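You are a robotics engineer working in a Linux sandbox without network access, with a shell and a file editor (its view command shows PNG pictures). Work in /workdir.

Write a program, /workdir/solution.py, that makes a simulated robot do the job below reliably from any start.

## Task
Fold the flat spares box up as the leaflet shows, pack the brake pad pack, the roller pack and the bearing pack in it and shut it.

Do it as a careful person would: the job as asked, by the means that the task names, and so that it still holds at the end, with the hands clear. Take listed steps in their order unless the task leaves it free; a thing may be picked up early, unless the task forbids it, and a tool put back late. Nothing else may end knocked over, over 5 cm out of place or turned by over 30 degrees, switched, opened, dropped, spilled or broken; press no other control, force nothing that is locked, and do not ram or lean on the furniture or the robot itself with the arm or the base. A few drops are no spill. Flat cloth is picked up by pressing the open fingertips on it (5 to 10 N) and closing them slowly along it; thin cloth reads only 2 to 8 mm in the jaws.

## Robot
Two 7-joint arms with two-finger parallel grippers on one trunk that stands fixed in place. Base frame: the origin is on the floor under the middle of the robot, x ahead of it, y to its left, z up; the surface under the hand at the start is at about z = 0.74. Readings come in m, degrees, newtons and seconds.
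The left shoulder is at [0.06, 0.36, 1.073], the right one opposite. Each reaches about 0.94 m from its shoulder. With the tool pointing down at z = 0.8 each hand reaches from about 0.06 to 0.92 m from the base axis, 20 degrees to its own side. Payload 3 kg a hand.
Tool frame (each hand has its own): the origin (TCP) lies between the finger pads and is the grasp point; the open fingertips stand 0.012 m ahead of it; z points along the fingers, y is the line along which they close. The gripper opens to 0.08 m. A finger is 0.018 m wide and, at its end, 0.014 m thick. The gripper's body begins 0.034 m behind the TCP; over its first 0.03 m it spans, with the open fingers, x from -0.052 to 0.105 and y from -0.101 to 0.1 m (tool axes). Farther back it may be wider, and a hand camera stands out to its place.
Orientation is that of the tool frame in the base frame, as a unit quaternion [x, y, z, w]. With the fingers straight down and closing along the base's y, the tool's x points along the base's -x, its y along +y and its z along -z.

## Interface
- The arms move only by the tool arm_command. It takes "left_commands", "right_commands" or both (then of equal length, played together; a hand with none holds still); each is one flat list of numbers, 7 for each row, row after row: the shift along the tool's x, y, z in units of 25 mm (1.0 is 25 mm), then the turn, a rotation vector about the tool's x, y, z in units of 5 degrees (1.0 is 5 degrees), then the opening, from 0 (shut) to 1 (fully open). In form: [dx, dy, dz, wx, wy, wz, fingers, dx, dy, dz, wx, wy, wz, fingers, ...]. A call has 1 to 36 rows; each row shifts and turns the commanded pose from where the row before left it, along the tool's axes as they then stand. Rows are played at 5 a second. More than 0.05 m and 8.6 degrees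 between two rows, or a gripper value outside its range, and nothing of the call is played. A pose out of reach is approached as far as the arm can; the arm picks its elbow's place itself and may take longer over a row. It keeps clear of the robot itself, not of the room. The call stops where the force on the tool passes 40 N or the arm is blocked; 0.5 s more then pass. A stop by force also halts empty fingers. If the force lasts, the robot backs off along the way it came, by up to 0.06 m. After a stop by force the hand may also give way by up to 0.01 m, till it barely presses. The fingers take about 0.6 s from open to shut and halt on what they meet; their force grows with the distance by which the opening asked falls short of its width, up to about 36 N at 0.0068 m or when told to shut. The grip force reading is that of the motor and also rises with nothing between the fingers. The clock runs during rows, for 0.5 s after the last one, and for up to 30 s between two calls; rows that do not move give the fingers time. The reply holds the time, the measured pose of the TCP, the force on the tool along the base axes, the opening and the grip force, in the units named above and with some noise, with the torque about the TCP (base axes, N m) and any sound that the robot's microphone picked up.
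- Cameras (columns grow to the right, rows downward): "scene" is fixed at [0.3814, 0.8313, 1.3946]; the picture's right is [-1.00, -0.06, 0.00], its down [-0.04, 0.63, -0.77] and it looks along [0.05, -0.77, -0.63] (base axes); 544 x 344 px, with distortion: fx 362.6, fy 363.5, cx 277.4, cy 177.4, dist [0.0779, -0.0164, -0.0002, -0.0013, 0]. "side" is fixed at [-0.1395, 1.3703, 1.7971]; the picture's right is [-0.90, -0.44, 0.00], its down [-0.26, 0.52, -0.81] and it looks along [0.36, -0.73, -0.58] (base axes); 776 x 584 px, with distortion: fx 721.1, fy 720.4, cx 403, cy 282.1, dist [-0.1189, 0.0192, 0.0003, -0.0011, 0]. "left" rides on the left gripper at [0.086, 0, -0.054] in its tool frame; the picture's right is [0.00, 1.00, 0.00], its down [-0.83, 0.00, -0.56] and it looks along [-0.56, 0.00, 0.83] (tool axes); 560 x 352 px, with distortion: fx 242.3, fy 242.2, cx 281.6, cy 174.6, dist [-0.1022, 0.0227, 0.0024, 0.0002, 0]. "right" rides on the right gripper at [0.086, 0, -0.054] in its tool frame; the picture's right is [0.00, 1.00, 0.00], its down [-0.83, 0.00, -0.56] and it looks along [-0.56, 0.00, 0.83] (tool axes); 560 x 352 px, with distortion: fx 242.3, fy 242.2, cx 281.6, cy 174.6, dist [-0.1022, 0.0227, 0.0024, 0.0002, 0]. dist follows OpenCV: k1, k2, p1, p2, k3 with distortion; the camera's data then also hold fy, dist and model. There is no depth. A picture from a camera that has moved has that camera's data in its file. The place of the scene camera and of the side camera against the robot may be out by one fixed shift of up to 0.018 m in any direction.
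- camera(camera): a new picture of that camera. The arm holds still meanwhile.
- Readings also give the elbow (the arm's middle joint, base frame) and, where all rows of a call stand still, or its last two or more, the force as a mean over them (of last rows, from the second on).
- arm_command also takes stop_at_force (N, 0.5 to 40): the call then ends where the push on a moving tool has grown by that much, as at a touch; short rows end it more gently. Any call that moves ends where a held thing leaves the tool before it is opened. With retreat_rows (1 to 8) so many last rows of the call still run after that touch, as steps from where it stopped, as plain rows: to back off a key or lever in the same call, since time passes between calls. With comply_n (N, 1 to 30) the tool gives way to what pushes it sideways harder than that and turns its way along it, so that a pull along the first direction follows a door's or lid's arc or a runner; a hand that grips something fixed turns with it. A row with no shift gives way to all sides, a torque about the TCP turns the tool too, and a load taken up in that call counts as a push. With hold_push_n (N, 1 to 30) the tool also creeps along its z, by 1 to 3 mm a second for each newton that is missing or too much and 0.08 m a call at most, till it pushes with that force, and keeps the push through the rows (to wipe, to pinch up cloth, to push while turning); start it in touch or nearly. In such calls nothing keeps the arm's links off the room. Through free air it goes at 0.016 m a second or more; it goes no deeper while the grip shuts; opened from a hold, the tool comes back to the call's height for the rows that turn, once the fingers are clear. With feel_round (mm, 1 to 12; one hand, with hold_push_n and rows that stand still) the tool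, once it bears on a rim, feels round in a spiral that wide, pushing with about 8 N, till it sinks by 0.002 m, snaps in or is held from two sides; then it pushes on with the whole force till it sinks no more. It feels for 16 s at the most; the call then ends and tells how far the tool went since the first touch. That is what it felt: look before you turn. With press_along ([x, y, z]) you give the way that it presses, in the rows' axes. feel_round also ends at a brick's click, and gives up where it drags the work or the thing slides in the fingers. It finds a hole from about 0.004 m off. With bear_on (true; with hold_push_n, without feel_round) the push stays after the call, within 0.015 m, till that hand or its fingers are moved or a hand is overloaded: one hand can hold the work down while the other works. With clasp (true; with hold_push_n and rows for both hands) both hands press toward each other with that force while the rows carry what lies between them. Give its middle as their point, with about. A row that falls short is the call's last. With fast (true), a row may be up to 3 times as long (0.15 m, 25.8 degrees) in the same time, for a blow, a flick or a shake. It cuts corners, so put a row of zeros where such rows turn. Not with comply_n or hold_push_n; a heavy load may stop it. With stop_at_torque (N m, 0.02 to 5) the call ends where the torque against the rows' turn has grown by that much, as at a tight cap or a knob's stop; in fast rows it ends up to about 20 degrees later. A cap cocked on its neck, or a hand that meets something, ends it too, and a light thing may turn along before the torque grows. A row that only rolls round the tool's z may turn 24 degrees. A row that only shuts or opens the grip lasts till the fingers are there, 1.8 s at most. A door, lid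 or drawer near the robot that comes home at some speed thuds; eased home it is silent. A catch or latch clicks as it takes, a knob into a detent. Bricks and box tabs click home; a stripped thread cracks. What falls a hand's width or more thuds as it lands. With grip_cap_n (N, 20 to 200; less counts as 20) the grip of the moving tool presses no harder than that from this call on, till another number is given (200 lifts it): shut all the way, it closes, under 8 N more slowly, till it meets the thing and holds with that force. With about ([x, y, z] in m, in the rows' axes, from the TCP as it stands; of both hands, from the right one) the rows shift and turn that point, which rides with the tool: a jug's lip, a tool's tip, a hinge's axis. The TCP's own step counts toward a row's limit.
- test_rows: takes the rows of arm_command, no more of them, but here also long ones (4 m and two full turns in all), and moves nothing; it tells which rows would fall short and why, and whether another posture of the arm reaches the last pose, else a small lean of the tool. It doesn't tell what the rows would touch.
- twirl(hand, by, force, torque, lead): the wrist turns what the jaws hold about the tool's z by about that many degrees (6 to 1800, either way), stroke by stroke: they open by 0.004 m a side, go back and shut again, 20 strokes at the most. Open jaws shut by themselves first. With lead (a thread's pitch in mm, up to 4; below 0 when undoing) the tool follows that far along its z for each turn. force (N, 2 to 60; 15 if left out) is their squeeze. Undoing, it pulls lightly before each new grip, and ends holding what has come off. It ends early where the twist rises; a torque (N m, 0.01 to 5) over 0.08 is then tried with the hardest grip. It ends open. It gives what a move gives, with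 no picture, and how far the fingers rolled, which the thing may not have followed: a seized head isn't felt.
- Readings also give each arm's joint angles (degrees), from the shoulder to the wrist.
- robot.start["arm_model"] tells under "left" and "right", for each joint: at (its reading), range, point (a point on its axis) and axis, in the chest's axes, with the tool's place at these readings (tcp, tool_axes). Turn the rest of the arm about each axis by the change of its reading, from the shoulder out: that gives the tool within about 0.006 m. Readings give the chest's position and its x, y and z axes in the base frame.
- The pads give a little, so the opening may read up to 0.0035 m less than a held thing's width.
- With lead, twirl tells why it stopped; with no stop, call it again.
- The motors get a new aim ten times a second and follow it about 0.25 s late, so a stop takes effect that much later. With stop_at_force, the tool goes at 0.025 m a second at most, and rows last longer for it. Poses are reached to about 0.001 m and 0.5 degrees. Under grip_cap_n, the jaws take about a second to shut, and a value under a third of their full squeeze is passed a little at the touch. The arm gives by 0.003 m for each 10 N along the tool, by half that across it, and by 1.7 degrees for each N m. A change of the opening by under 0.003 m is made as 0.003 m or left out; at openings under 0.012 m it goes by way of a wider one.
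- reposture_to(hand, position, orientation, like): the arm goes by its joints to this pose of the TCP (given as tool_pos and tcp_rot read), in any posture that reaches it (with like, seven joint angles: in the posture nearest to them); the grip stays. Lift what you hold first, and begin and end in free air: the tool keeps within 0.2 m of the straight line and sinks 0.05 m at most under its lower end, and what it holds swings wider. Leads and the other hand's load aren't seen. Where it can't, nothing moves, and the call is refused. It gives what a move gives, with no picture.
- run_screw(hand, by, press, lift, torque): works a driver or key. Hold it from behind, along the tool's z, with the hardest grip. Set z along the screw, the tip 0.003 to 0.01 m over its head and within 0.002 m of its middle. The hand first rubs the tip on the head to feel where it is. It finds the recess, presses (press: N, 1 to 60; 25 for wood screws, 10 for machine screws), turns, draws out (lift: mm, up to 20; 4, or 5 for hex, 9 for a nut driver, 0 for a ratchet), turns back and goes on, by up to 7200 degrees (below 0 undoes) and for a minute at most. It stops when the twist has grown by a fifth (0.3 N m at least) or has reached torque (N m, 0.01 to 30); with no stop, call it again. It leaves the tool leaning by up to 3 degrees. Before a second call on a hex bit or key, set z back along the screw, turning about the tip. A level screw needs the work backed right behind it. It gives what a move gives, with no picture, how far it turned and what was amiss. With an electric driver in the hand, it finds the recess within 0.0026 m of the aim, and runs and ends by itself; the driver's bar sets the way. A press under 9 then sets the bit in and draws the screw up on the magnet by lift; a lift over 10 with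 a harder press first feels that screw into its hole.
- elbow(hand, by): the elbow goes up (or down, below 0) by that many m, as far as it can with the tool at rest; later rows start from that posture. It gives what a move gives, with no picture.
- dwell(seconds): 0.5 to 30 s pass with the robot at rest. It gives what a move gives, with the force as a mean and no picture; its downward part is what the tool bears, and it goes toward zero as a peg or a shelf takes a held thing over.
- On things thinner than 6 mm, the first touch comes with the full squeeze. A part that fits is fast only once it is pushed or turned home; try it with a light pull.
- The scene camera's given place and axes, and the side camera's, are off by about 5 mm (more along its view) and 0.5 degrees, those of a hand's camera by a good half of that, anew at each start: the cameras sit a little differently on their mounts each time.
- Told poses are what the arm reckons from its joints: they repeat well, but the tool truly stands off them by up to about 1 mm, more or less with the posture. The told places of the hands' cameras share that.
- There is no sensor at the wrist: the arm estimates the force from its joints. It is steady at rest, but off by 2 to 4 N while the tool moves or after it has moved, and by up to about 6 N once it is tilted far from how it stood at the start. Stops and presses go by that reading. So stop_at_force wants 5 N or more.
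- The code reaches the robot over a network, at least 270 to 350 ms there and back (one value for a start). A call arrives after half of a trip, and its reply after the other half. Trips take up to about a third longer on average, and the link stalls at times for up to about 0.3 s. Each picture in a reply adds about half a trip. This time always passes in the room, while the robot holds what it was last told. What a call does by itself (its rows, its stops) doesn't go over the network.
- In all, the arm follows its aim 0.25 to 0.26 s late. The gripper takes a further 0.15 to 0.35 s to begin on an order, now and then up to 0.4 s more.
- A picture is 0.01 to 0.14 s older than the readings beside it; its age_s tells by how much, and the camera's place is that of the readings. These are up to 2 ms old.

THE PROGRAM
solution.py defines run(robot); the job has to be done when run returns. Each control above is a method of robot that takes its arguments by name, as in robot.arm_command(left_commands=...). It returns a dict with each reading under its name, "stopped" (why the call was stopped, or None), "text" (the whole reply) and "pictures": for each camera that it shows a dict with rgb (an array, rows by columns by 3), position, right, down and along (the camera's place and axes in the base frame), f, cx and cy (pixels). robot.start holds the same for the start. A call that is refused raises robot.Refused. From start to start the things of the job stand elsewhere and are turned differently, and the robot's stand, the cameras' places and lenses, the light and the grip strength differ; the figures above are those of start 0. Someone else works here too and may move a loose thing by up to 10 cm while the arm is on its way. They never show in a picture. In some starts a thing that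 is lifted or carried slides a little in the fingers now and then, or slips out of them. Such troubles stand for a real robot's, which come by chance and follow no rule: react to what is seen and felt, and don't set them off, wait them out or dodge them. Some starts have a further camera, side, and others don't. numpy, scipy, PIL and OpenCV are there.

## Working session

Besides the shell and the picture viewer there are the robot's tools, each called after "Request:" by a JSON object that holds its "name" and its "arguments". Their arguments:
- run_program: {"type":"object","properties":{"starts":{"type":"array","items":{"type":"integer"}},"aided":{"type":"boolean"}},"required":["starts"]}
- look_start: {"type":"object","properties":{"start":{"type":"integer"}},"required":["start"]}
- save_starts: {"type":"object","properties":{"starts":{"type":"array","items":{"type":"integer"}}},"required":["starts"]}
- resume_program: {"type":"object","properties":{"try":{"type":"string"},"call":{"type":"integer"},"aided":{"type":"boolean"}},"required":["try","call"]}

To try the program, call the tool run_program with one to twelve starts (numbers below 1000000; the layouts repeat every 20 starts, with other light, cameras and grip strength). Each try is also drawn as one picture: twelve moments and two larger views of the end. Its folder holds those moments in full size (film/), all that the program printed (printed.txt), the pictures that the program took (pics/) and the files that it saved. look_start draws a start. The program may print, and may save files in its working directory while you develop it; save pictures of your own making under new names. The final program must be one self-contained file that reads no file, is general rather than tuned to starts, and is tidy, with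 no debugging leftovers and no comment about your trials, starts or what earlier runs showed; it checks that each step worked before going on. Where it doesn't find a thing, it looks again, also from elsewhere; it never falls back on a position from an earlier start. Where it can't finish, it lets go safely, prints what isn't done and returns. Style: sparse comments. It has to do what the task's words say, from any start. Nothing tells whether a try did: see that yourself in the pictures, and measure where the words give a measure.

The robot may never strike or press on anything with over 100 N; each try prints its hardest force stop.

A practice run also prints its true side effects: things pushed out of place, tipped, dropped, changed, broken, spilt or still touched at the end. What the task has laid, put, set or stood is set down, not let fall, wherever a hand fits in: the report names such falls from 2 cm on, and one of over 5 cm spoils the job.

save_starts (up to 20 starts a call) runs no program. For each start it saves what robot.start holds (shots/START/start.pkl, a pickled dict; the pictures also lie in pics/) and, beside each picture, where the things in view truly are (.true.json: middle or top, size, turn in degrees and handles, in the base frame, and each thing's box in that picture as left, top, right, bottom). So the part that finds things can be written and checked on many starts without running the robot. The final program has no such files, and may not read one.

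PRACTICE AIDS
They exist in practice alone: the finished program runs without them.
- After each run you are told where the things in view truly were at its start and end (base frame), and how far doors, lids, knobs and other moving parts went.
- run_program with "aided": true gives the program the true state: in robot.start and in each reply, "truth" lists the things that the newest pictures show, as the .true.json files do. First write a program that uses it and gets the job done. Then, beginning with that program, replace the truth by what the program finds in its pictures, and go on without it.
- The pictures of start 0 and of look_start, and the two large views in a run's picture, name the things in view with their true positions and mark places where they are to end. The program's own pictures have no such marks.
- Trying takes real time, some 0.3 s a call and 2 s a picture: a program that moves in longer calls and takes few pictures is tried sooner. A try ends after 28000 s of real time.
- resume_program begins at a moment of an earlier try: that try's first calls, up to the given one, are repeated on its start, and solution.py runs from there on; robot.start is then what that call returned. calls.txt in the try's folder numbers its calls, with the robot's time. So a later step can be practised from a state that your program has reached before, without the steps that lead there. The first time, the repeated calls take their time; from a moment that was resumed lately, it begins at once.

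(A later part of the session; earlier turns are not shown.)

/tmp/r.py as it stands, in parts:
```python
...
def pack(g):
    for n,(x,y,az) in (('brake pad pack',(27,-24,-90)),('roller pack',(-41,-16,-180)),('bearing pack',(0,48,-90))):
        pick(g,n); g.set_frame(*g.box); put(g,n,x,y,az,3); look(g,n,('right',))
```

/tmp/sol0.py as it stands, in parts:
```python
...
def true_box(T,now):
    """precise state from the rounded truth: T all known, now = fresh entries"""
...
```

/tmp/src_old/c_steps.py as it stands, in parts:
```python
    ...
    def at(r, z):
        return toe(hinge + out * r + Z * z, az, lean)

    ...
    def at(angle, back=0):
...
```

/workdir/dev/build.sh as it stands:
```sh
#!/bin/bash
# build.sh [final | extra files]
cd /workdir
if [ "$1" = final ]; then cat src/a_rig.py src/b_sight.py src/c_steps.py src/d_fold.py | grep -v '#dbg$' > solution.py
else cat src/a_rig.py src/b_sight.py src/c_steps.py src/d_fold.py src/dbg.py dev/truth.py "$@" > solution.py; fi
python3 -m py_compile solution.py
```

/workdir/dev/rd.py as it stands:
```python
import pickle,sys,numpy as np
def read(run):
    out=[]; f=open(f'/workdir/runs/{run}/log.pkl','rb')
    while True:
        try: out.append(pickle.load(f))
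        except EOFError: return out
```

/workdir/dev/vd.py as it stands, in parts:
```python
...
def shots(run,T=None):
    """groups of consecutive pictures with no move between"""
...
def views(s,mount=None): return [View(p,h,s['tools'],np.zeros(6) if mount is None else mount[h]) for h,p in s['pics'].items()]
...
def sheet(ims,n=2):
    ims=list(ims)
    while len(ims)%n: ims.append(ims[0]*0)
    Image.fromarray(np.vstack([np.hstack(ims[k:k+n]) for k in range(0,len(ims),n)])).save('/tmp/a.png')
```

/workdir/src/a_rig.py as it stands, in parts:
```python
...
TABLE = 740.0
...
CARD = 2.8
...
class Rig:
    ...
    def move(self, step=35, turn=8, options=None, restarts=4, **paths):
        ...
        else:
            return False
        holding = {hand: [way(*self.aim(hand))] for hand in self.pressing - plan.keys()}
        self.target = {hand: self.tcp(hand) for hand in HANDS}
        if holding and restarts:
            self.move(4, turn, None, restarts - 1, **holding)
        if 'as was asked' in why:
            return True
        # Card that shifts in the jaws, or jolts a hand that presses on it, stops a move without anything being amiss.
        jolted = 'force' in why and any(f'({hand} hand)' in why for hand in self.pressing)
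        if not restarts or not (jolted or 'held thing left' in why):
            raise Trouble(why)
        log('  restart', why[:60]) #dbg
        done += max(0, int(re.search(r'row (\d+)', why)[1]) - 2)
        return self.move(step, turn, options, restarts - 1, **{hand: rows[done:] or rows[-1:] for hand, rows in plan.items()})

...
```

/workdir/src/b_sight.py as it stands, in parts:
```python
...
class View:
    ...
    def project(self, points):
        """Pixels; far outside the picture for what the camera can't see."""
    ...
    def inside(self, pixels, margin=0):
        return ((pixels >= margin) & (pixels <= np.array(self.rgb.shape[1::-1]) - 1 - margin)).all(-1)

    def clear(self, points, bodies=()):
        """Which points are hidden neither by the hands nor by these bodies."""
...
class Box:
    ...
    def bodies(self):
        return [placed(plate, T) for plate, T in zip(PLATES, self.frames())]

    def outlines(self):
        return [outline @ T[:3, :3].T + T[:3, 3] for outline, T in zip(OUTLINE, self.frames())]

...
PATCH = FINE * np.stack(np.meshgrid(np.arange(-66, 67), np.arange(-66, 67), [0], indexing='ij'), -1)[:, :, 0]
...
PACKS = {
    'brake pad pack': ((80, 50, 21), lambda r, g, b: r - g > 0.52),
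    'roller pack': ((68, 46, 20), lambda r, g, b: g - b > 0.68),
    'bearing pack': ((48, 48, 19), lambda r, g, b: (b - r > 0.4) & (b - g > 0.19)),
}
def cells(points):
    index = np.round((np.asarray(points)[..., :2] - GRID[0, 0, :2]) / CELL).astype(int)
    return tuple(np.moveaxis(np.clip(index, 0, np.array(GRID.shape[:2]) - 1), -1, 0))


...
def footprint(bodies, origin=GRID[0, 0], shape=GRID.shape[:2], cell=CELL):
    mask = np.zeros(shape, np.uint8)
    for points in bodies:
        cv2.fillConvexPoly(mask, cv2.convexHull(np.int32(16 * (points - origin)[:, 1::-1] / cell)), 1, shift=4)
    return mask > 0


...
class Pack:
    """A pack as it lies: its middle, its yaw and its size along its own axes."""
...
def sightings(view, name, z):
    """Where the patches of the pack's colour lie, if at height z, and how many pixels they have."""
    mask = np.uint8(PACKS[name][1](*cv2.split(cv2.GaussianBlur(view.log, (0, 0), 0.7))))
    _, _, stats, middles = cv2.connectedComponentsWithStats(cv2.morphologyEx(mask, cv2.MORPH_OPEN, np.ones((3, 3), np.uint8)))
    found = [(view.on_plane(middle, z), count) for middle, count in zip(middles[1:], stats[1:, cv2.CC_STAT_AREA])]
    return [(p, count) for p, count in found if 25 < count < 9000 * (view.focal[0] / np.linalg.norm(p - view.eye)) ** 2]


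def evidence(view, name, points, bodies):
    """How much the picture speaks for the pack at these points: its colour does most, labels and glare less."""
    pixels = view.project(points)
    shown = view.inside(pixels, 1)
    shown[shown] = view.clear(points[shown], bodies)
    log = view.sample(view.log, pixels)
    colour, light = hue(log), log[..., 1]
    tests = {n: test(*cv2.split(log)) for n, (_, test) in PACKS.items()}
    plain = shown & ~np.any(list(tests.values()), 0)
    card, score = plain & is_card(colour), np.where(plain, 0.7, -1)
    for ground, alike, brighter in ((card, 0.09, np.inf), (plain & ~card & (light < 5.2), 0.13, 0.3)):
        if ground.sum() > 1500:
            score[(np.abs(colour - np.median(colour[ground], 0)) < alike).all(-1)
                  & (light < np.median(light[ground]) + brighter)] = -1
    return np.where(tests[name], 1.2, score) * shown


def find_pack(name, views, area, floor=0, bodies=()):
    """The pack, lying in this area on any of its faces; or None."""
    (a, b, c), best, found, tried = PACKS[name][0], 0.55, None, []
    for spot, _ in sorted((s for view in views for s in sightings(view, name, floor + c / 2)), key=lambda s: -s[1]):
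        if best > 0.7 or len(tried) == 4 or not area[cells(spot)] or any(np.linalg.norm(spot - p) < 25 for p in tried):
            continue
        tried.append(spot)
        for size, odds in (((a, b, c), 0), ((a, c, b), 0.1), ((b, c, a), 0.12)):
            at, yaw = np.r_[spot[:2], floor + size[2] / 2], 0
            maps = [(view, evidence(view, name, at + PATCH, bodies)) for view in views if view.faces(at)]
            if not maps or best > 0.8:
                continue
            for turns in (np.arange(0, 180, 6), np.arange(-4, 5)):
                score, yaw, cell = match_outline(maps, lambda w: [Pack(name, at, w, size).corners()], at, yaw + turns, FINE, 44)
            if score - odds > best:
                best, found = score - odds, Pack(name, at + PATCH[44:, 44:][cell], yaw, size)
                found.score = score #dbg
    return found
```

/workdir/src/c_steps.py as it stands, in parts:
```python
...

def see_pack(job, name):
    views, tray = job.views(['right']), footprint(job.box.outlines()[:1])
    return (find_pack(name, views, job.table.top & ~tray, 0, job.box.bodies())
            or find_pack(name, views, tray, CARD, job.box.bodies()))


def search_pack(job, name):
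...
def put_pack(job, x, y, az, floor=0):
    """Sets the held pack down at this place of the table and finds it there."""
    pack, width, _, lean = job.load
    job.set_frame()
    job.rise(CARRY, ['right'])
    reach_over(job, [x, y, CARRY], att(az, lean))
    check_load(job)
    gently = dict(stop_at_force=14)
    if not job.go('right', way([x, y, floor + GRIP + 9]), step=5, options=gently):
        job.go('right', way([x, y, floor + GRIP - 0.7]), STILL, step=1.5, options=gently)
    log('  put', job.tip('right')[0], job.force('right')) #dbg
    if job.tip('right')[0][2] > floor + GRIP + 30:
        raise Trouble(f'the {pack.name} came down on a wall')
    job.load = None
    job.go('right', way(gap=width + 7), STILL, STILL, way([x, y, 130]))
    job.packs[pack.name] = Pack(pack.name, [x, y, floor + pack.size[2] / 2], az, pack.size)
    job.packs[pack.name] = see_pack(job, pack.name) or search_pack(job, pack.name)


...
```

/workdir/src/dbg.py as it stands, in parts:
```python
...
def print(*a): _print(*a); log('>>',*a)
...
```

```bash
cd /workdir && python3 - <<'E'
p='src/a_rig.py'; s=open(p).read()
s=s.replace("""        # Card that shifts in the jaws, or jolts a hand that presses on it, stops a move without anything being amiss.
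        jolted = 'force' in why and any(f'({hand} hand)' in why for hand in self.pressing)
        if not restarts or not (jolted or 'held thing left' in why):
""","""        # Card that shifts in the jaws stops a move without anything being amiss.
        if not restarts or 'held thing left' not in why:
""")
open(p,'w').write(s)
E
cat dev/vd.py | head -60; grep -n camera runs/081_start0/calls.txt | sed -n '/^3[89]/p;/^4[01]/p' | head -12; ls runs/081_start0/pics | grep "^39\|^40" | head -20
```

```text
"""dev helpers for vision: load logs, truth -> state, drawing"""
import sys; sys.path.insert(0,'/workdir/dev')
from rd import read
from PIL import Image
from scipy.optimize import least_squares
for _f in ('a_rig','b_sight'): exec(open(f'/workdir/src/{_f}.py').read())
np.set_printoptions(precision=1,suppress=True,linewidth=200)
exec(open('/workdir/dev/truth.py').read())
def shots(run,T=None):
    """groups of consecutive pictures with no move between"""
    T=dict(T or {}); out=[]; last=None; fresh=True
    for i,(n,kw,o) in enumerate(read(run)):
        new={t['name'].replace('flat spares box ',''):t for t in o.get('truth',[])}
        if 'left_tool_pos' in o: last=o; fresh=True
        T.update(new)
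        pics={h:p for h,p in o.get('pictures',{}).items() if h in HANDS}
        if not pics: continue
        if fresh: out.append(dict(i=i,t=last['t'],pics={},now={},tools={h:(rigid(Rotation.from_quat(last[h+'_tcp_rot']).as_matrix(),1000*np.array(last[h+'_tool_pos'])-TABLE*Z),1000*last[h+'_finger_gap']) for h in HANDS})); fresh=False
        out[-1]['pics'].update(pics); out[-1]['now'].update(new); out[-1]['T']=dict(T)
    return out
def views(s,mount=None): return [View(p,h,s['tools'],np.zeros(6) if mount is None else mount[h]) for h,p in s['pics'].items()]
def draw(box,v,k=2):
    im=cv2.resize(v.rgb.astype(np.uint8),None,fx=k,fy=k,interpolation=cv2.INTER_CUBIC)
    panel,P,H,Wd,cr=box.edges(v,np.ones(len(NAMES),bool))
    for p,h,w,c in zip(P,H,Wd,cr):
        for s in ((-1,1) if w.any() else (0,)):
            a,b=[tuple(np.round(((v.project(p+s*w+e*h*0.6)+0.5)*k-0.5)*16).astype(int)) for e in(-1,1)]
            cv2.line(im,a,b,(0,255,255) if c else (255,0,255) if w.any() else (0,255,0),1,cv2.LINE_AA,4)
    return im
def sheet(ims,n=2):
    ims=list(ims)
    while len(ims)%n: ims.append(ims[0]*0)
    Image.fromarray(np.vstack([np.hstack(ims[k:k+n]) for k in range(0,len(ims),n)])).save('/tmp/a.png')
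381:381 834.6 s camera
384:384 840.2 s camera
386:386 842.4 s camera
395:395 863.6 s camera
398:398 869.0 s camera
401:401 874.5 s camera
404:404 879.8 s camera
407:407 885.3 s camera
412:412 895.2 s camera
414:414 898.4 s camera
415:415 898.9 s camera
390_left.json
390_left.png
397_left.json
397_left.png
398_right.json
398_right.png
401_left.json
401_left.png
402_right.json
402_right.png
408_left.json
408_left.png
409_right.json
409_right.png
```

```bash
cd /workdir && cat > /tmp/p.py <<'E'
exec(open('/workdir/dev/vd.py').read())
S=[s for s in shots('081_start0') if s['i'] in (395,398)]
ims=[]
for s in S:
    v=views(s)[0]; T=true_box(s['T'],s['now'])
    tray=footprint(T.outlines()[:1])
    print(s['i'],[(np.round(p),c) for p,c in sightings(v,'bearing pack',12)])
    p=s['T']['bearing pack']; px=v.project(np.array(p['centre'])*1000-TABLE*Z).round().astype(int); print(px, v.rgb[px[1]-12:px[1]+13:6,px[0]-12:px[0]+13:6].reshape(-1,3).astype(int).tolist())
    ims.append(v.rgb.astype(np.uint8))
sheet(ims)
E
python3 /tmp/p.py
```

```text
395 [(array([470.,  58.,  12.]), np.int32(1240))]
[282 134] [[99, 88, 75], [108, 95, 78], [104, 95, 84], [37, 43, 59], [66, 57, 50], [69, 61, 49], [113, 102, 85], [107, 97, 87], [40, 43, 62], [58, 52, 46], [69, 61, 50], [116, 102, 86], [107, 98, 88], [40, 44, 61], [84, 76, 66], [86, 80, 68], [121, 106, 91], [113, 104, 93], [39, 48, 63], [66, 60, 51], [70, 61, 51], [119, 107, 91], [113, 104, 95], [28, 43, 71], [31, 42, 65]]
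398 [(array([459.,  72.,  12.]), np.int32(141))]
[437 187] [[14, 21, 32], [27, 36, 60], [42, 51, 67], [23, 37, 63], [22, 39, 68], [10, 15, 27], [72, 65, 58], [78, 71, 62], [33, 41, 63], [19, 37, 69], [9, 16, 26], [52, 55, 66], [72, 72, 77], [94, 94, 90], [120, 111, 103], [16, 6, 12], [98, 90, 76], [83, 75, 62], [81, 74, 59], [82, 73, 59], [26, 6, 11], [126, 119, 109], [106, 103, 96], [79, 78, 83], [47, 50, 69]]
```

View /tmp/a.png

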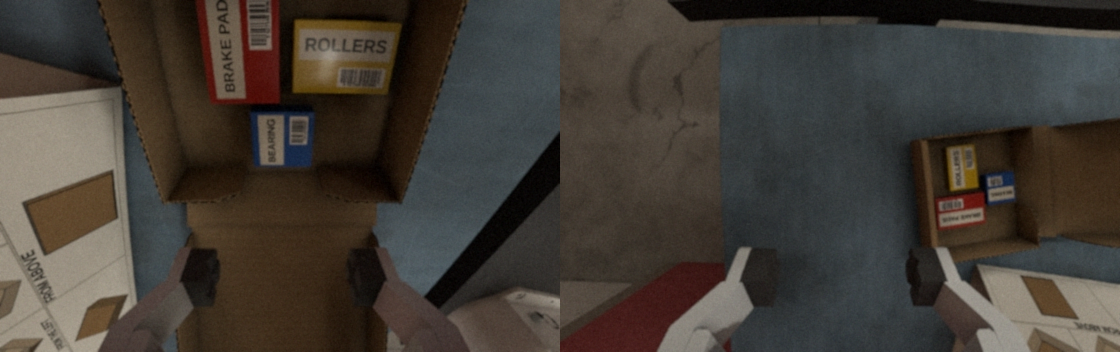

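```bash
cd /workdir && cat > /tmp/p.py <<'E'
exec(open('/workdir/dev/vd.py').read())
import glob
runs=sys.argv[1:]
for run in runs:
    out=[]
    for s in shots(run):
        if list(s['pics'])!=['right'] or 'flat spares box' not in s['T']: continue
        v=views(s)[0]
        if v.eye[2]>230: continue
        T=true_box(s['T'],s['now']); tray=footprint(T.outlines()[:1])
        for name in PACKS:
            if name not in s['now']: continue
            p=np.array(s['now'][name]['centre'])*1000-TABLE*Z
            if not v.inside(v.project(p),40) or not v.clear(p[None]+10*Z,T.bodies())[0]: continue
            inn=tray[cells(p)]
            if not inn: continue
            f=find_pack(name,[v],tray,CARD,T.bodies())
            out.append(f"{name[:2]}:{f.score:.2f}/{np.linalg.norm(f.at-p):.0f}" if f else f"{name[:2]}:NONE@{s['i']}")
    print(run,' '.join(out))
E
python3 /tmp/p.py 081_start0 081_start13 081_start14 081_start17 074_start2
python3 - <<'E'
p='src/b_sight.py'; s=open(p).read()
s=s.replace("def evidence(view, name, points, bodies):","def evidence(view, name, points, bodies, in_tray):")
s=s.replace("""    for ground, alike, brighter in ((card, 0.09, np.inf), (plain & ~card & (light < 5.2), 0.13, 0.3)):
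""","""    for ground, alike, brighter in [(card, 0.09, np.inf)] + [(plain & ~card & (light < 5.2), 0.13, 0.3)] * (not in_tray):
""")
s=s.replace("evidence(view, name, at + PATCH, bodies))","evidence(view, name, at + PATCH, bodies, floor > 0))")
open(p,'w').write(s)
E
python3 /tmp/p.py 081_start0 081_start13 081_start14 081_start17 074_start2
```

```text
081_start0 br:0.85/3 br:NONE@370 br:0.60/3 ro:0.78/2 ro:NONE@395 be:NONE@395
081_start13 br:0.79/2 br:0.71/1 ro:0.80/1 ro:NONE@387 ro:NONE@398 be:0.73/3
081_start14 br:0.87/3 br:0.82/4 ro:0.80/4 ro:NONE@388 ro:0.69/5 be:0.63/4
081_start17 br:0.80/3 br:0.64/2 ro:0.85/3 br:NONE@401 ro:NONE@401 be:0.65/3
074_start2 br:0.82/2 br:0.77/2 ro:0.89/3 ro:NONE@363 ro:NONE@374 be:0.63/3 br:NONE@391 ro:NONE@391 br:NONE@408 ro:NONE@408 be:NONE@408
081_start0 br:0.85/3 br:NONE@370 br:0.82/4 ro:0.79/2 ro:0.59/1 be:0.76/3
081_start13 br:0.79/2 br:0.83/1 ro:0.80/1 ro:NONE@387 ro:0.70/4 be:0.73/2
081_start14 br:0.87/3 br:0.87/4 ro:0.80/4 ro:NONE@388 ro:0.75/5 be:0.74/6
081_start17 br:0.80/3 br:0.87/2 ro:0.85/3 br:0.74/3 ro:0.73/3 be:0.74/3
074_start2 br:0.83/2 br:0.88/2 ro:0.89/3 ro:NONE@363 ro:0.75/1 be:0.79/3 br:NONE@391 ro:NONE@391 br:NONE@408 ro:NONE@408 be:NONE@408
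```

```bash
cd /workdir && python3 - <<'E'
p='src/c_steps.py'; s=open(p).read()
s=s.replace("""def see_pack(job, name):
    views, tray = job.views(['right']), footprint(job.box.outlines()[:1])
    return (find_pack(name, views, job.table.top & ~tray, 0, job.box.bodies())
            or find_pack(name, views, tray, CARD, job.box.bodies()))
""","""def see_pack(job, name, expected=None):
    \"\"\"The pack, by its outline; its colour alone will do where it is expected.\"\"\"
    views, tray = job.views(['right']), footprint(job.box.outlines()[:1])
    if expected and all(np.linalg.norm(spot - expected.at) > 25 for spot, _ in sightings(views[0], name, expected.at[2])):
        expected = None
    return (find_pack(name, views, job.table.top & ~tray, 0, job.box.bodies())
            or find_pack(name, views, tray, CARD, job.box.bodies()) or expected)
""")
s=s.replace("""    job.packs[pack.name] = Pack(pack.name, [x, y, floor + pack.size[2] / 2], az, pack.size)
    job.packs[pack.name] = see_pack(job, pack.name) or search_pack(job, pack.name)
""","""    expected = Pack(pack.name, [x, y, floor + pack.size[2] / 2], az, pack.size)
    job.packs[pack.name] = see_pack(job, pack.name, expected) or search_pack(job, pack.name)
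""")
open(p,'w').write(s)
E
dev/build.sh; cat > dev/sum.sh <<'E'
#!/bin/bash
for d in /workdir/runs/$1_start*; do echo "--- ${d##*_}"; grep ">>\|LOST\|UNSURE\|tabs\|wedged" $d/trace.txt | grep -v "The box is folded" | cut -c1-150; done
E
chmod +x dev/sum.sh; cat dev/smokeall.sh
```

```text
cd /workdir; for r in 067_start{0,5,7,8,11,16} 068_start{1,3,4,6,9,10,12} $MORE; do python3 dev/smoke.py $r 2>&1 | tail -12 | grep -v "raise_back_wall  l sig 0.03"; done
```

Request:
{"name": "run_program", "arguments": {"starts": [21,22,23,24,25,26,27,28,29,30], "aided": true}}

```text
start 21: the program ran to its end; ended at 957 s after 442 calls; force stops 1, the hardest at 40 N; side effects: none; picture: runs/087_start21/film.png
truly, at the start (base frame, m): flat spares box middle [0.468, 0.262, 0.741], turned -5.0 degrees; brake pad pack middle [0.381, -0.174, 0.75], turned 15.0 degrees; flat spares box inside top [0.468, 0.263, 0.743], turned -5.0 degrees; roller pack middle [0.529, -0.141, 0.75], turned -27.0 degrees; bearing pack middle [0.407, -0.078, 0.749], turned 32.0 degrees; leaflet middle [0.751, 0.251, 0.873], turned -102.0 degrees; flat spares box right back ear middle [0.596, 0.363, 0.741], turned to 0.0 degrees (shut 90.0, open 0.0); flat spares box right side middle [0.586, 0.251, 0.741], turned to 0.0 degrees (shut 90.0, open 0.0); flat spares box back wall middle [0.478, 0.374, 0.741], turned to -0.0 degrees (shut 90.0, open 0.0); flat spares box right lid wing middle [0.595, 0.476, 0.741], turned to 0.0 degrees (shut 90.0, open 0.0); flat spares box lid middle [0.488, 0.482, 0.741], turned to 0.0 degrees (shut 90.0, open 0.0); flat spares box right front ear middle [0.575, 0.139, 0.741], turned to -0.0 degrees (shut 90.0, open 0.0); flat spares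 box left back ear middle [0.361, 0.384, 0.741], turned to 0.0 degrees (shut 90.0, open 0.0); flat spares box front wall middle [0.458, 0.149, 0.741], turned to -0.0 degrees (shut 90.0, open 0.0); flat spares box left side middle [0.35, 0.272, 0.741], turned to 0.0 degrees (shut 90.0, open 0.0); flat spares box left lid wing middle [0.381, 0.495, 0.741], turned to 0.0 degrees (shut 90.0, open 0.0)
truly, at the end (base frame, m): flat spares box middle [0.478, 0.01, 0.741], turned 8.0 degrees; brake pad pack middle [0.51, -0.013, 0.753], turned 97.0 degrees; flat spares box inside top [0.478, 0.012, 0.743], turned 8.0 degrees; roller pack middle [0.439, -0.013, 0.753], turned -172.0 degrees; bearing pack middle [0.473, 0.055, 0.752], turned 98.0 degrees; flat spares box wall top middle [0.49, -0.073, 0.795], turned to 89.7 degrees (shut 90.0, open 0.0); flat spares box front wall middle [0.49, -0.076, 0.768], turned to 89.5 degrees (shut 90.0, open 0.0); flat spares box inner wall middle [0.49, -0.069, 0.768], turned to 89.5 degrees (shut 90.0, open 0.0); flat spares box lid flap middle [0.489, -0.065, 0.77], turned to 86.6 degrees (shut 90.0, open 0.0); flat spares box right front ear middle [0.552, -0.064, 0.768], turned to 89.6 degrees (shut 90.0, open 0.0); flat spares box left front ear middle [0.429, -0.081, 0.768], turned to 89.6 degrees (shut 90.0, open 0.0); flat spares box lid middle [0.478, 0.017, 0.793], turned to 93.2 degrees (shut 90.0, open 0.0); flat spares box right lid wing middle [0.565, 0.026, 0.773], turned to 88.7 degrees (shut 90.0, open 0.0); flat spares box left lid wing middle [0.392, 0.002, 0.773], turned to 90.4 degrees (shut 90.0, open 0.0); flat spares box right side middle [0.569, 0.023, 0.768], turned to 90.1 degrees (shut 90.0, open 0.0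); flat spares box left side middle [0.388, -0.003, 0.768], turned to 90.1 degrees (shut 90.0, open 0.0)
truly, parts that move: flat spares box right back ear turns from 90 (shut) to 0 (open) degrees: 0 at the start, -60.8 to 157.6 on the way, 89.5 at the end; flat spares box right side turns from 90 (shut) to 0 (open) degrees: 0 at the start, 0 to 156.1 on the way, 90.1 at the end; flat spares box back wall turns from 90 (shut) to 0 (open) degrees: -0 at the start, -0.4 to 90.5 on the way, 87.7 at the end; flat spares box right lid wing turns from 90 (shut) to 0 (open) degrees: 0 at the start, 0 to 150.2 on the way, 88.7 at the end; flat spares box lid turns from 90 (shut) to 0 (open) degrees: 0 at the start, -1.1 to 93.2 on the way, 93.2 at the end; flat spares box right front ear turns from 90 (shut) to 0 (open) degrees: -0 at the start, -63.1 to 138.6 on the way, 89.6 at the end; flat spares box left back ear turns from 90 (shut) to 0 (open) degrees: 0 at the start, -68.6 to 159.6 on the way, 89.5 at the end; flat spares box front wall turns from 90 (shut) to 0 (open) degrees: -0 at the start, -0 to 91 on the way, 89.5 at the end
Not done yet: slide the blank within reach of both hands.
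Not done yet: fold up the front wall (stopped in row 9 (left hand): the force on the tool passed its limit at 40 N (the readings are from after the stop); the commanded pose is now the measured one).
The box is folded, packed and shut.

start 22: the program ran to its end; ended at 954 s after 429 calls; force stops 1, the hardest at 40 N; side effects: none; picture: runs/087_start22/film.png
truly, at the start (base frame, m): flat spares box middle [0.449, 0.109, 0.741], turned -1.0 degrees; brake pad pack middle [0.438, -0.238, 0.75], turned -107.0 degrees; flat spares box inside top [0.449, 0.111, 0.743], turned -1.0 degrees; roller pack middle [0.619, -0.097, 0.75], turned -84.0 degrees; bearing pack middle [0.553, -0.288, 0.749], turned -136.0 degrees; flat spares box right side middle [0.568, 0.108, 0.741], turned to 0.0 degrees (shut 90.0, open 0.0); flat spares box right back ear middle [0.569, 0.221, 0.741], turned to 0.0 degrees (shut 90.0, open 0.0); flat spares box right front ear middle [0.566, -0.004, 0.741], turned to -0.0 degrees (shut 90.0, open 0.0); flat spares box back wall middle [0.451, 0.223, 0.741], turned to -0.0 degrees (shut 90.0, open 0.0); flat spares box front wall middle [0.448, -0.004, 0.741], turned to -0.0 degrees (shut 90.0, open 0.0); flat spares box wall top middle [0.448, -0.034, 0.741], turned to -0.0 degrees (shut 90.0, open 0.0); flat spares box inner wall middle [0.448, -0.063, 0.741], turned to -0.0 degrees (shut 90.0, open 0.0); leaflet middle [0.822, 0.07, 0.873], turned -86.0 degrees; flat spares box left side middle [0.331, 0.11, 0.741], turned to 0.0 degrees (shut 90.0, open 0.0); flat spares box right lid wing middle [0.559, 0.333, 0.741], turned to 0.0 degrees (shut 90.0, open 0.0); flat spares box lid middle [0.452,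 0.331, 0.741], turned to 0.0 degrees (shut 90.0, open 0.0)
truly, at the end (base frame, m): flat spares box middle [0.481, 0.01, 0.741], turned 8.0 degrees; brake pad pack middle [0.511, -0.009, 0.753], turned -83.0 degrees; flat spares box inside top [0.481, 0.012, 0.743], turned 8.0 degrees; roller pack middle [0.44, -0.01, 0.753], turned -171.0 degrees; flat spares box wall top middle [0.492, -0.072, 0.795], turned to 83.7 degrees (shut 90.0, open 0.0); flat spares box front wall middle [0.493, -0.076, 0.768], turned to 89.5 degrees (shut 90.0, open 0.0); flat spares box inner wall middle [0.492, -0.069, 0.769], turned to 95.5 degrees (shut 90.0, open 0.0); flat spares box lid flap middle [0.491, -0.064, 0.77], turned to 86.8 degrees (shut 90.0, open 0.0); flat spares box left front ear middle [0.43, -0.081, 0.768], turned to 89.6 degrees (shut 90.0, open 0.0); flat spares box right front ear middle [0.554, -0.064, 0.768], turned to 89.6 degrees (shut 90.0, open 0.0); flat spares box lid middle [0.48, 0.017, 0.794], turned to 93.0 degrees (shut 90.0, open 0.0); flat spares box left lid wing middle [0.394, 0.003, 0.773], turned to 90.4 degrees (shut 90.0, open 0.0); flat spares box right lid wing middle [0.567, 0.026, 0.773], turned to 89.5 degrees (shut 90.0, open 0.0); flat spares box left side middle [0.39, -0.002, 0.768], turned to 89.4 degrees (shut 90.0, open 0.0); flat spares box right side middle [0.572, 0.023, 0.768], turned to 89.4 degrees (shut 90.0, open 0.0); flat spares box back wall middle [0.469, 0.097, 0.768], turned to 87.6 degrees (shut 90.0, open 0.0)
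truly, parts that move: flat spares box right side turns from 90 (shut) to 0 (open) degrees: 0 at the start, 0 to 156.5 on the way, 89.4 at the end; flat spares box right back ear turns from 90 (shut) to 0 (open) degrees: 0 at the start, -61.8 to 158.6 on the way, 89.5 at the end; flat spares box right front ear turns from 90 (shut) to 0 (open) degrees: -0 at the start, -64.3 to 137.4 on the way, 89.6 at the end; flat spares box back wall turns from 90 (shut) to 0 (open) degrees: -0 at the start, -0.1 to 90.5 on the way, 87.6 at the end; flat spares box front wall turns from 90 (shut) to 0 (open) degrees: -0 at the start, -0.1 to 91.1 on the way, 89.5 at the end; flat spares box wall top turns from 90 (shut) to 0 (open) degrees: -0 at the start, -1 to 91.3 on the way, 83.7 at the end; flat spares box inner wall turns from 90 (shut) to 0 (open) degrees: -0 at the start, -0.7 to 120.7 on the way, 95.5 at the end; flat spares box left side turns from 90 (shut) to 0 (open) degrees: 0 at the start, 0 to 157.6 on the way, 89.4 at the end
Not done yet: fold up the far side wall (stopped in row 6 (right hand): the force on the tool passed its limit at 40 N (the readings are from after the stop); the commanded pose is now the measured one).
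The box is folded, packed and shut.

start 23: the program ran to its end; ended at 904 s after 407 calls; force stops 0; side effects: none; picture: runs/087_start23/film.png
truly, at the start (base frame, m): flat spares box middle [0.412, 0.055, 0.741], turned 7.0 degrees; brake pad pack middle [0.333, -0.18, 0.75], turned 125.0 degrees; flat spares box inside top [0.411, 0.057, 0.743], turned 7.0 degrees; roller pack middle [0.462, -0.253, 0.75], turned 105.0 degrees; bearing pack middle [0.593, -0.128, 0.749], turned 89.0 degrees; flat spares box right back ear middle [0.514, 0.182, 0.741], turned to 0.0 degrees (shut 90.0, open 0.0); leaflet middle [0.751, 0.285, 0.873], turned -78.0 degrees; flat spares box right lid wing middle [0.489, 0.292, 0.741], turned to 0.0 degrees (shut 90.0, open 0.0); flat spares box right side middle [0.529, 0.071, 0.741], turned to 0.0 degrees (shut 90.0, open 0.0); flat spares box back wall middle [0.397, 0.168, 0.741], turned to -0.0 degrees (shut 90.0, open 0.0); flat spares box lid middle [0.383, 0.275, 0.741], turned to 0.0 degrees (shut 90.0, open 0.0); flat spares box inner wall middle [0.434, -0.116, 0.741], turned to -0.0 degrees (shut 90.0, open 0.0); flat spares box right front ear middle [0.543, -0.041, 0.741], turned to -0.0 degrees (shut 90.0, open 0.0); flat spares box wall top middle [0.43, -0.087, 0.741], turned to -0.0 degrees (shut 90.0, open 0.0); flat spares box lid flap middle [0.37, 0.377, 0.741], turned to 0.0 degrees (shut 90.0, open 0.0); flat spares box left back ear middle [0.28, 0.152, 0.741], turned to 0.0 degrees (shut 90.0, open 0.0)
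truly, at the end (base frame, m): flat spares box middle [0.48, 0.008, 0.741], turned 9.0 degrees; brake pad pack middle [0.509, -0.013, 0.753], turned 99.0 degrees; flat spares box inside top [0.479, 0.01, 0.743], turned 9.0 degrees; roller pack middle [0.44, -0.015, 0.753], turned 9.0 degrees; bearing pack middle [0.472, 0.056, 0.752], turned 99.0 degrees; flat spares box wall top middle [0.492, -0.074, 0.795], turned to 83.2 degrees (shut 90.0, open 0.0); flat spares box front wall middle [0.493, -0.077, 0.768], turned to 89.5 degrees (shut 90.0, open 0.0); flat spares box inner wall middle [0.492, -0.07, 0.769], turned to 96.0 degrees (shut 90.0, open 0.0); flat spares box lid flap middle [0.491, -0.066, 0.771], turned to 86.9 degrees (shut 90.0, open 0.0); flat spares box left front ear middle [0.431, -0.083, 0.768], turned to 89.6 degrees (shut 90.0, open 0.0); flat spares box right front ear middle [0.554, -0.065, 0.768], turned to 89.6 degrees (shut 90.0, open 0.0); flat spares box lid middle [0.478, 0.015, 0.794], turned to 92.9 degrees (shut 90.0, open 0.0); flat spares box left lid wing middle [0.393, -0.001, 0.773], turned to 90.1 degrees (shut 90.0, open 0.0); flat spares box right lid wing middle [0.565, 0.025, 0.773], turned to 89.5 degrees (shut 90.0, open 0.0); flat spares box left side middle [0.389, -0.005, 0.768], turned to 89.4 degrees (shut 90.0, open 0.0); flat spares box right side middle [0.57, 0.022, 0.768], turned to 89.4 degrees (shut 90.0, open 0.0)
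truly, parts that move: flat spares box right back ear turns from 90 (shut) to 0 (open) degrees: 0 at the start, -62.6 to 158.4 on the way, 89.6 at the end; flat spares box right lid wing turns from 90 (shut) to 0 (open) degrees: 0 at the start, 0 to 151.8 on the way, 89.5 at the end; flat spares box right side turns from 90 (shut) to 0 (open) degrees: 0 at the start, 0 to 156.5 on the way, 89.4 at the end; flat spares box back wall turns from 90 (shut) to 0 (open) degrees: -0 at the start, -0.2 to 90.5 on the way, 87.6 at the end; flat spares box lid turns from 90 (shut) to 0 (open) degrees: 0 at the start, -1 to 92.9 on the way, 92.9 at the end; flat spares box inner wall turns from 90 (shut) to 0 (open) degrees: -0 at the start, -0.8 to 121.3 on the way, 96 at the end; flat spares box right front ear turns from 90 (shut) to 0 (open) degrees: -0 at the start, -64.3 to 136.8 on the way, 89.6 at the end; flat spares box wall top turns from 90 (shut) to 0 (open) degrees: -0 at the start, -0.2 to 89.5 on the way, 83.2 at the end
The box is folded, packed and shut.

start 24: the program ran to its end; ended at 1006 s after 458 calls; force stops 2, the hardest at 40 N; side effects: none; picture: runs/087_start24/film.png
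truly, at the start (base frame, m): flat spares box middle [0.491, 0.104, 0.741], turned -5.0 degrees; brake pad pack middle [0.353, -0.164, 0.75], turned 145.0 degrees; flat spares box inside top [0.491, 0.106, 0.743], turned -5.0 degrees; roller pack middle [0.375, -0.283, 0.75], turned -162.0 degrees; bearing pack middle [0.473, -0.189, 0.749], turned -166.0 degrees; flat spares box back wall middle [0.501, 0.217, 0.741], turned to -0.0 degrees (shut 90.0, open 0.0); flat spares box right back ear middle [0.618, 0.206, 0.741], turned to 0.0 degrees (shut 90.0, open 0.0); leaflet middle [0.776, 0.161, 0.873], turned -98.0 degrees; flat spares box right side middle [0.608, 0.094, 0.741], turned to 0.0 degrees (shut 90.0, open 0.0); flat spares box lid middle [0.511, 0.325, 0.741], turned to 0.0 degrees (shut 90.0, open 0.0); flat spares box inner wall middle [0.475, -0.067, 0.741], turned to -0.0 degrees (shut 90.0, open 0.0); flat spares box right lid wing middle [0.618, 0.318, 0.741], turned to 0.0 degrees (shut 90.0, open 0.0); flat spares box left back ear middle [0.383, 0.227, 0.741], turned to 0.0 degrees (shut 90.0, open 0.0); flat spares box wall top middle [0.478, -0.038, 0.741], turned to -0.0 degrees (shut 90.0, open 0.0); flat spares box left side middle [0.373, 0.115, 0.741], turned to 0.0 degrees (shut 90.0, open 0.0); flat spares box left lid wing middle [0.404, 0.338, 0.741], turned to 0.0 degrees (shut 90.0, open 0.0)
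truly, at the end (base frame, m): flat spares box middle [0.48, 0.011, 0.741], turned 8.0 degrees; brake pad pack middle [0.51, -0.009, 0.753], turned 99.0 degrees; flat spares box inside top [0.48, 0.013, 0.743], turned 8.0 degrees; roller pack middle [0.441, -0.011, 0.753], turned -172.0 degrees; bearing pack middle [0.472, 0.058, 0.752], turned -173.0 degrees; flat spares box wall top middle [0.492, -0.071, 0.795], turned to 84.5 degrees (shut 90.0, open 0.0); flat spares box front wall middle [0.493, -0.075, 0.768], turned to 89.5 degrees (shut 90.0, open 0.0); flat spares box inner wall middle [0.492, -0.068, 0.769], turned to 94.7 degrees (shut 90.0, open 0.0); flat spares box lid flap middle [0.491, -0.063, 0.771], turned to 87.0 degrees (shut 90.0, open 0.0); flat spares box right front ear middle [0.554, -0.062, 0.768], turned to 89.6 degrees (shut 90.0, open 0.0); flat spares box left front ear middle [0.43, -0.08, 0.768], turned to 89.6 degrees (shut 90.0, open 0.0); flat spares box lid middle [0.479, 0.018, 0.794], turned to 92.8 degrees (shut 90.0, open 0.0); flat spares box left lid wing middle [0.394, 0.002, 0.773], turned to 90.0 degrees (shut 90.0, open 0.0); flat spares box right lid wing middle [0.566, 0.028, 0.773], turned to 89.5 degrees (shut 90.0, open 0.0); flat spares box right side middle [0.571, 0.025, 0.768], turned to 89.4 degrees (shut 90.0, open 0.0); flat spares box left side middle [0.389, -0.002, 0.768], turned to 89.4 degrees (shut 90.0, open 0.0)
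truly, parts that move: flat spares box back wall turns from 90 (shut) to 0 (open) degrees: -0 at the start, -0.4 to 90.5 on the way, 87.6 at the end; flat spares box right back ear turns from 90 (shut) to 0 (open) degrees: 0 at the start, -61.6 to 159.2 on the way, 89.5 at the end; flat spares box right side turns from 90 (shut) to 0 (open) degrees: 0 at the start, 0 to 156.2 on the way, 89.4 at the end; flat spares box lid turns from 90 (shut) to 0 (open) degrees: 0 at the start, -1.2 to 92.8 on the way, 92.8 at the end; flat spares box inner wall turns from 90 (shut) to 0 (open) degrees: -0 at the start, -0.7 to 120.1 on the way, 94.7 at the end; flat spares box right lid wing turns from 90 (shut) to 0 (open) degrees: 0 at the start, 0 to 151.4 on the way, 89.5 at the end; flat spares box left back ear turns from 90 (shut) to 0 (open) degrees: 0 at the start, -69.6 to 157.7 on the way, 89.5 at the end; flat spares box wall top turns from 90 (shut) to 0 (open) degrees: -0 at the start, -1.1 to 91.9 on the way, 84.5 at the end
Not done yet: fold in the front ears (stopped in row 7 (right hand): the force on the tool passed its limit at 40 N (the readings are from after the stop); the commanded pose is now the measured one).
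Not done yet: fold up the near wing.
Not done yet: shut the lid (stopped in row 2 (right hand): the force on the tool passed its limit at 40 N (the readings are from after the stop); the commanded pose is now the measured one).
The box is folded, packed and shut.

start 25: the program ran to its end; ended at 941 s after 453 calls; force stops 0; side effects: none; picture: runs/087_start25/film.png
truly, at the start (base frame, m): flat spares box middle [0.439, 0.104, 0.741], turned -6.0 degrees; brake pad pack middle [0.663, -0.103, 0.75], turned 98.0 degrees; flat spares box inside top [0.439, 0.106, 0.743], turned -6.0 degrees; roller pack middle [0.383, -0.188, 0.75], turned -46.0 degrees; bearing pack middle [0.543, -0.196, 0.749], turned 156.0 degrees; leaflet middle [0.721, 0.184, 0.873], turned -87.0 degrees; flat spares box right back ear middle [0.568, 0.204, 0.741], turned to 0.0 degrees (shut 90.0, open 0.0); flat spares box back wall middle [0.451, 0.217, 0.741], turned to -0.0 degrees (shut 90.0, open 0.0); flat spares box right lid wing middle [0.569, 0.317, 0.741], turned to 0.0 degrees (shut 90.0, open 0.0); flat spares box inner wall middle [0.422, -0.068, 0.741], turned to -0.0 degrees (shut 90.0, open 0.0); flat spares box lid middle [0.461, 0.324, 0.741], turned to 0.0 degrees (shut 90.0, open 0.0); flat spares box right side middle [0.557, 0.092, 0.741], turned to 0.0 degrees (shut 90.0, open 0.0); flat spares box wall top middle [0.425, -0.038, 0.741], turned to -0.0 degrees (shut 90.0, open 0.0); flat spares box left back ear middle [0.333, 0.228, 0.741], turned to 0.0 degrees (shut 90.0, open 0.0); flat spares box lid flap middle [0.472, 0.427, 0.741], turned to 0.0 degrees (shut 90.0, open 0.0); flat spares box front wall middle [0.428, -0.009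, 0.741], turned to -0.0 degrees (shut 90.0, open 0.0)
truly, at the end (base frame, m): flat spares box middle [0.48, 0.009, 0.741], turned 8.0 degrees; brake pad pack middle [0.51, -0.01, 0.753], turned 98.0 degrees; flat spares box inside top [0.479, 0.011, 0.743], turned 8.0 degrees; roller pack middle [0.442, -0.012, 0.753], turned -172.0 degrees; bearing pack middle [0.474, 0.057, 0.752], turned -172.0 degrees; flat spares box wall top middle [0.491, -0.074, 0.795], turned to 79.4 degrees (shut 90.0, open 0.0); flat spares box front wall middle [0.491, -0.077, 0.768], turned to 89.6 degrees (shut 90.0, open 0.0); flat spares box inner wall middle [0.49, -0.07, 0.77], turned to 99.7 degrees (shut 90.0, open 0.0); flat spares box lid flap middle [0.49, -0.066, 0.771], turned to 86.8 degrees (shut 90.0, open 0.0); flat spares box left front ear middle [0.429, -0.082, 0.768], turned to 89.6 degrees (shut 90.0, open 0.0); flat spares box right front ear middle [0.553, -0.065, 0.768], turned to 89.6 degrees (shut 90.0, open 0.0); flat spares box lid middle [0.479, 0.016, 0.794], turned to 93.0 degrees (shut 90.0, open 0.0); flat spares box left lid wing middle [0.393, 0.001, 0.773], turned to 90.6 degrees (shut 90.0, open 0.0); flat spares box right lid wing middle [0.566, 0.025, 0.773], turned to 89.1 degrees (shut 90.0, open 0.0); flat spares box left side middle [0.389, -0.003, 0.768], turned to 89.4 degrees (shut 90.0, open 0.0); flat spares box right side middle [0.57, 0.021, 0.768], turned to 89.4 degrees (shut 90.0, open 0.0)
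truly, parts that move: flat spares box right back ear turns from 90 (shut) to 0 (open) degrees: 0 at the start, -61 to 157.4 on the way, 89.5 at the end; flat spares box back wall turns from 90 (shut) to 0 (open) degrees: -0 at the start, -0.3 to 90.5 on the way, 87.7 at the end; flat spares box right lid wing turns from 90 (shut) to 0 (open) degrees: 0 at the start, 0 to 151.2 on the way, 89.1 at the end; flat spares box inner wall turns from 90 (shut) to 0 (open) degrees: -0 at the start, -1 to 121.1 on the way, 99.7 at the end; flat spares box lid turns from 90 (shut) to 0 (open) degrees: 0 at the start, -1.1 to 93 on the way, 93 at the end; flat spares box right side turns from 90 (shut) to 0 (open) degrees: 0 at the start, 0 to 156.3 on the way, 89.4 at the end; flat spares box wall top turns from 90 (shut) to 0 (open) degrees: -0 at the start, -1.3 to 85.1 on the way, 79.4 at the end; flat spares box left back ear turns from 90 (shut) to 0 (open) degrees: 0 at the start, -70 to 159.6 on the way, 89.5 at the end
Not done yet: fold up the near side wall.
The box is folded, packed and shut.

start 26: the program ran to its end; ended at 893 s after 420 calls; force stops 0; side effects: none; picture: runs/087_start26/film.png
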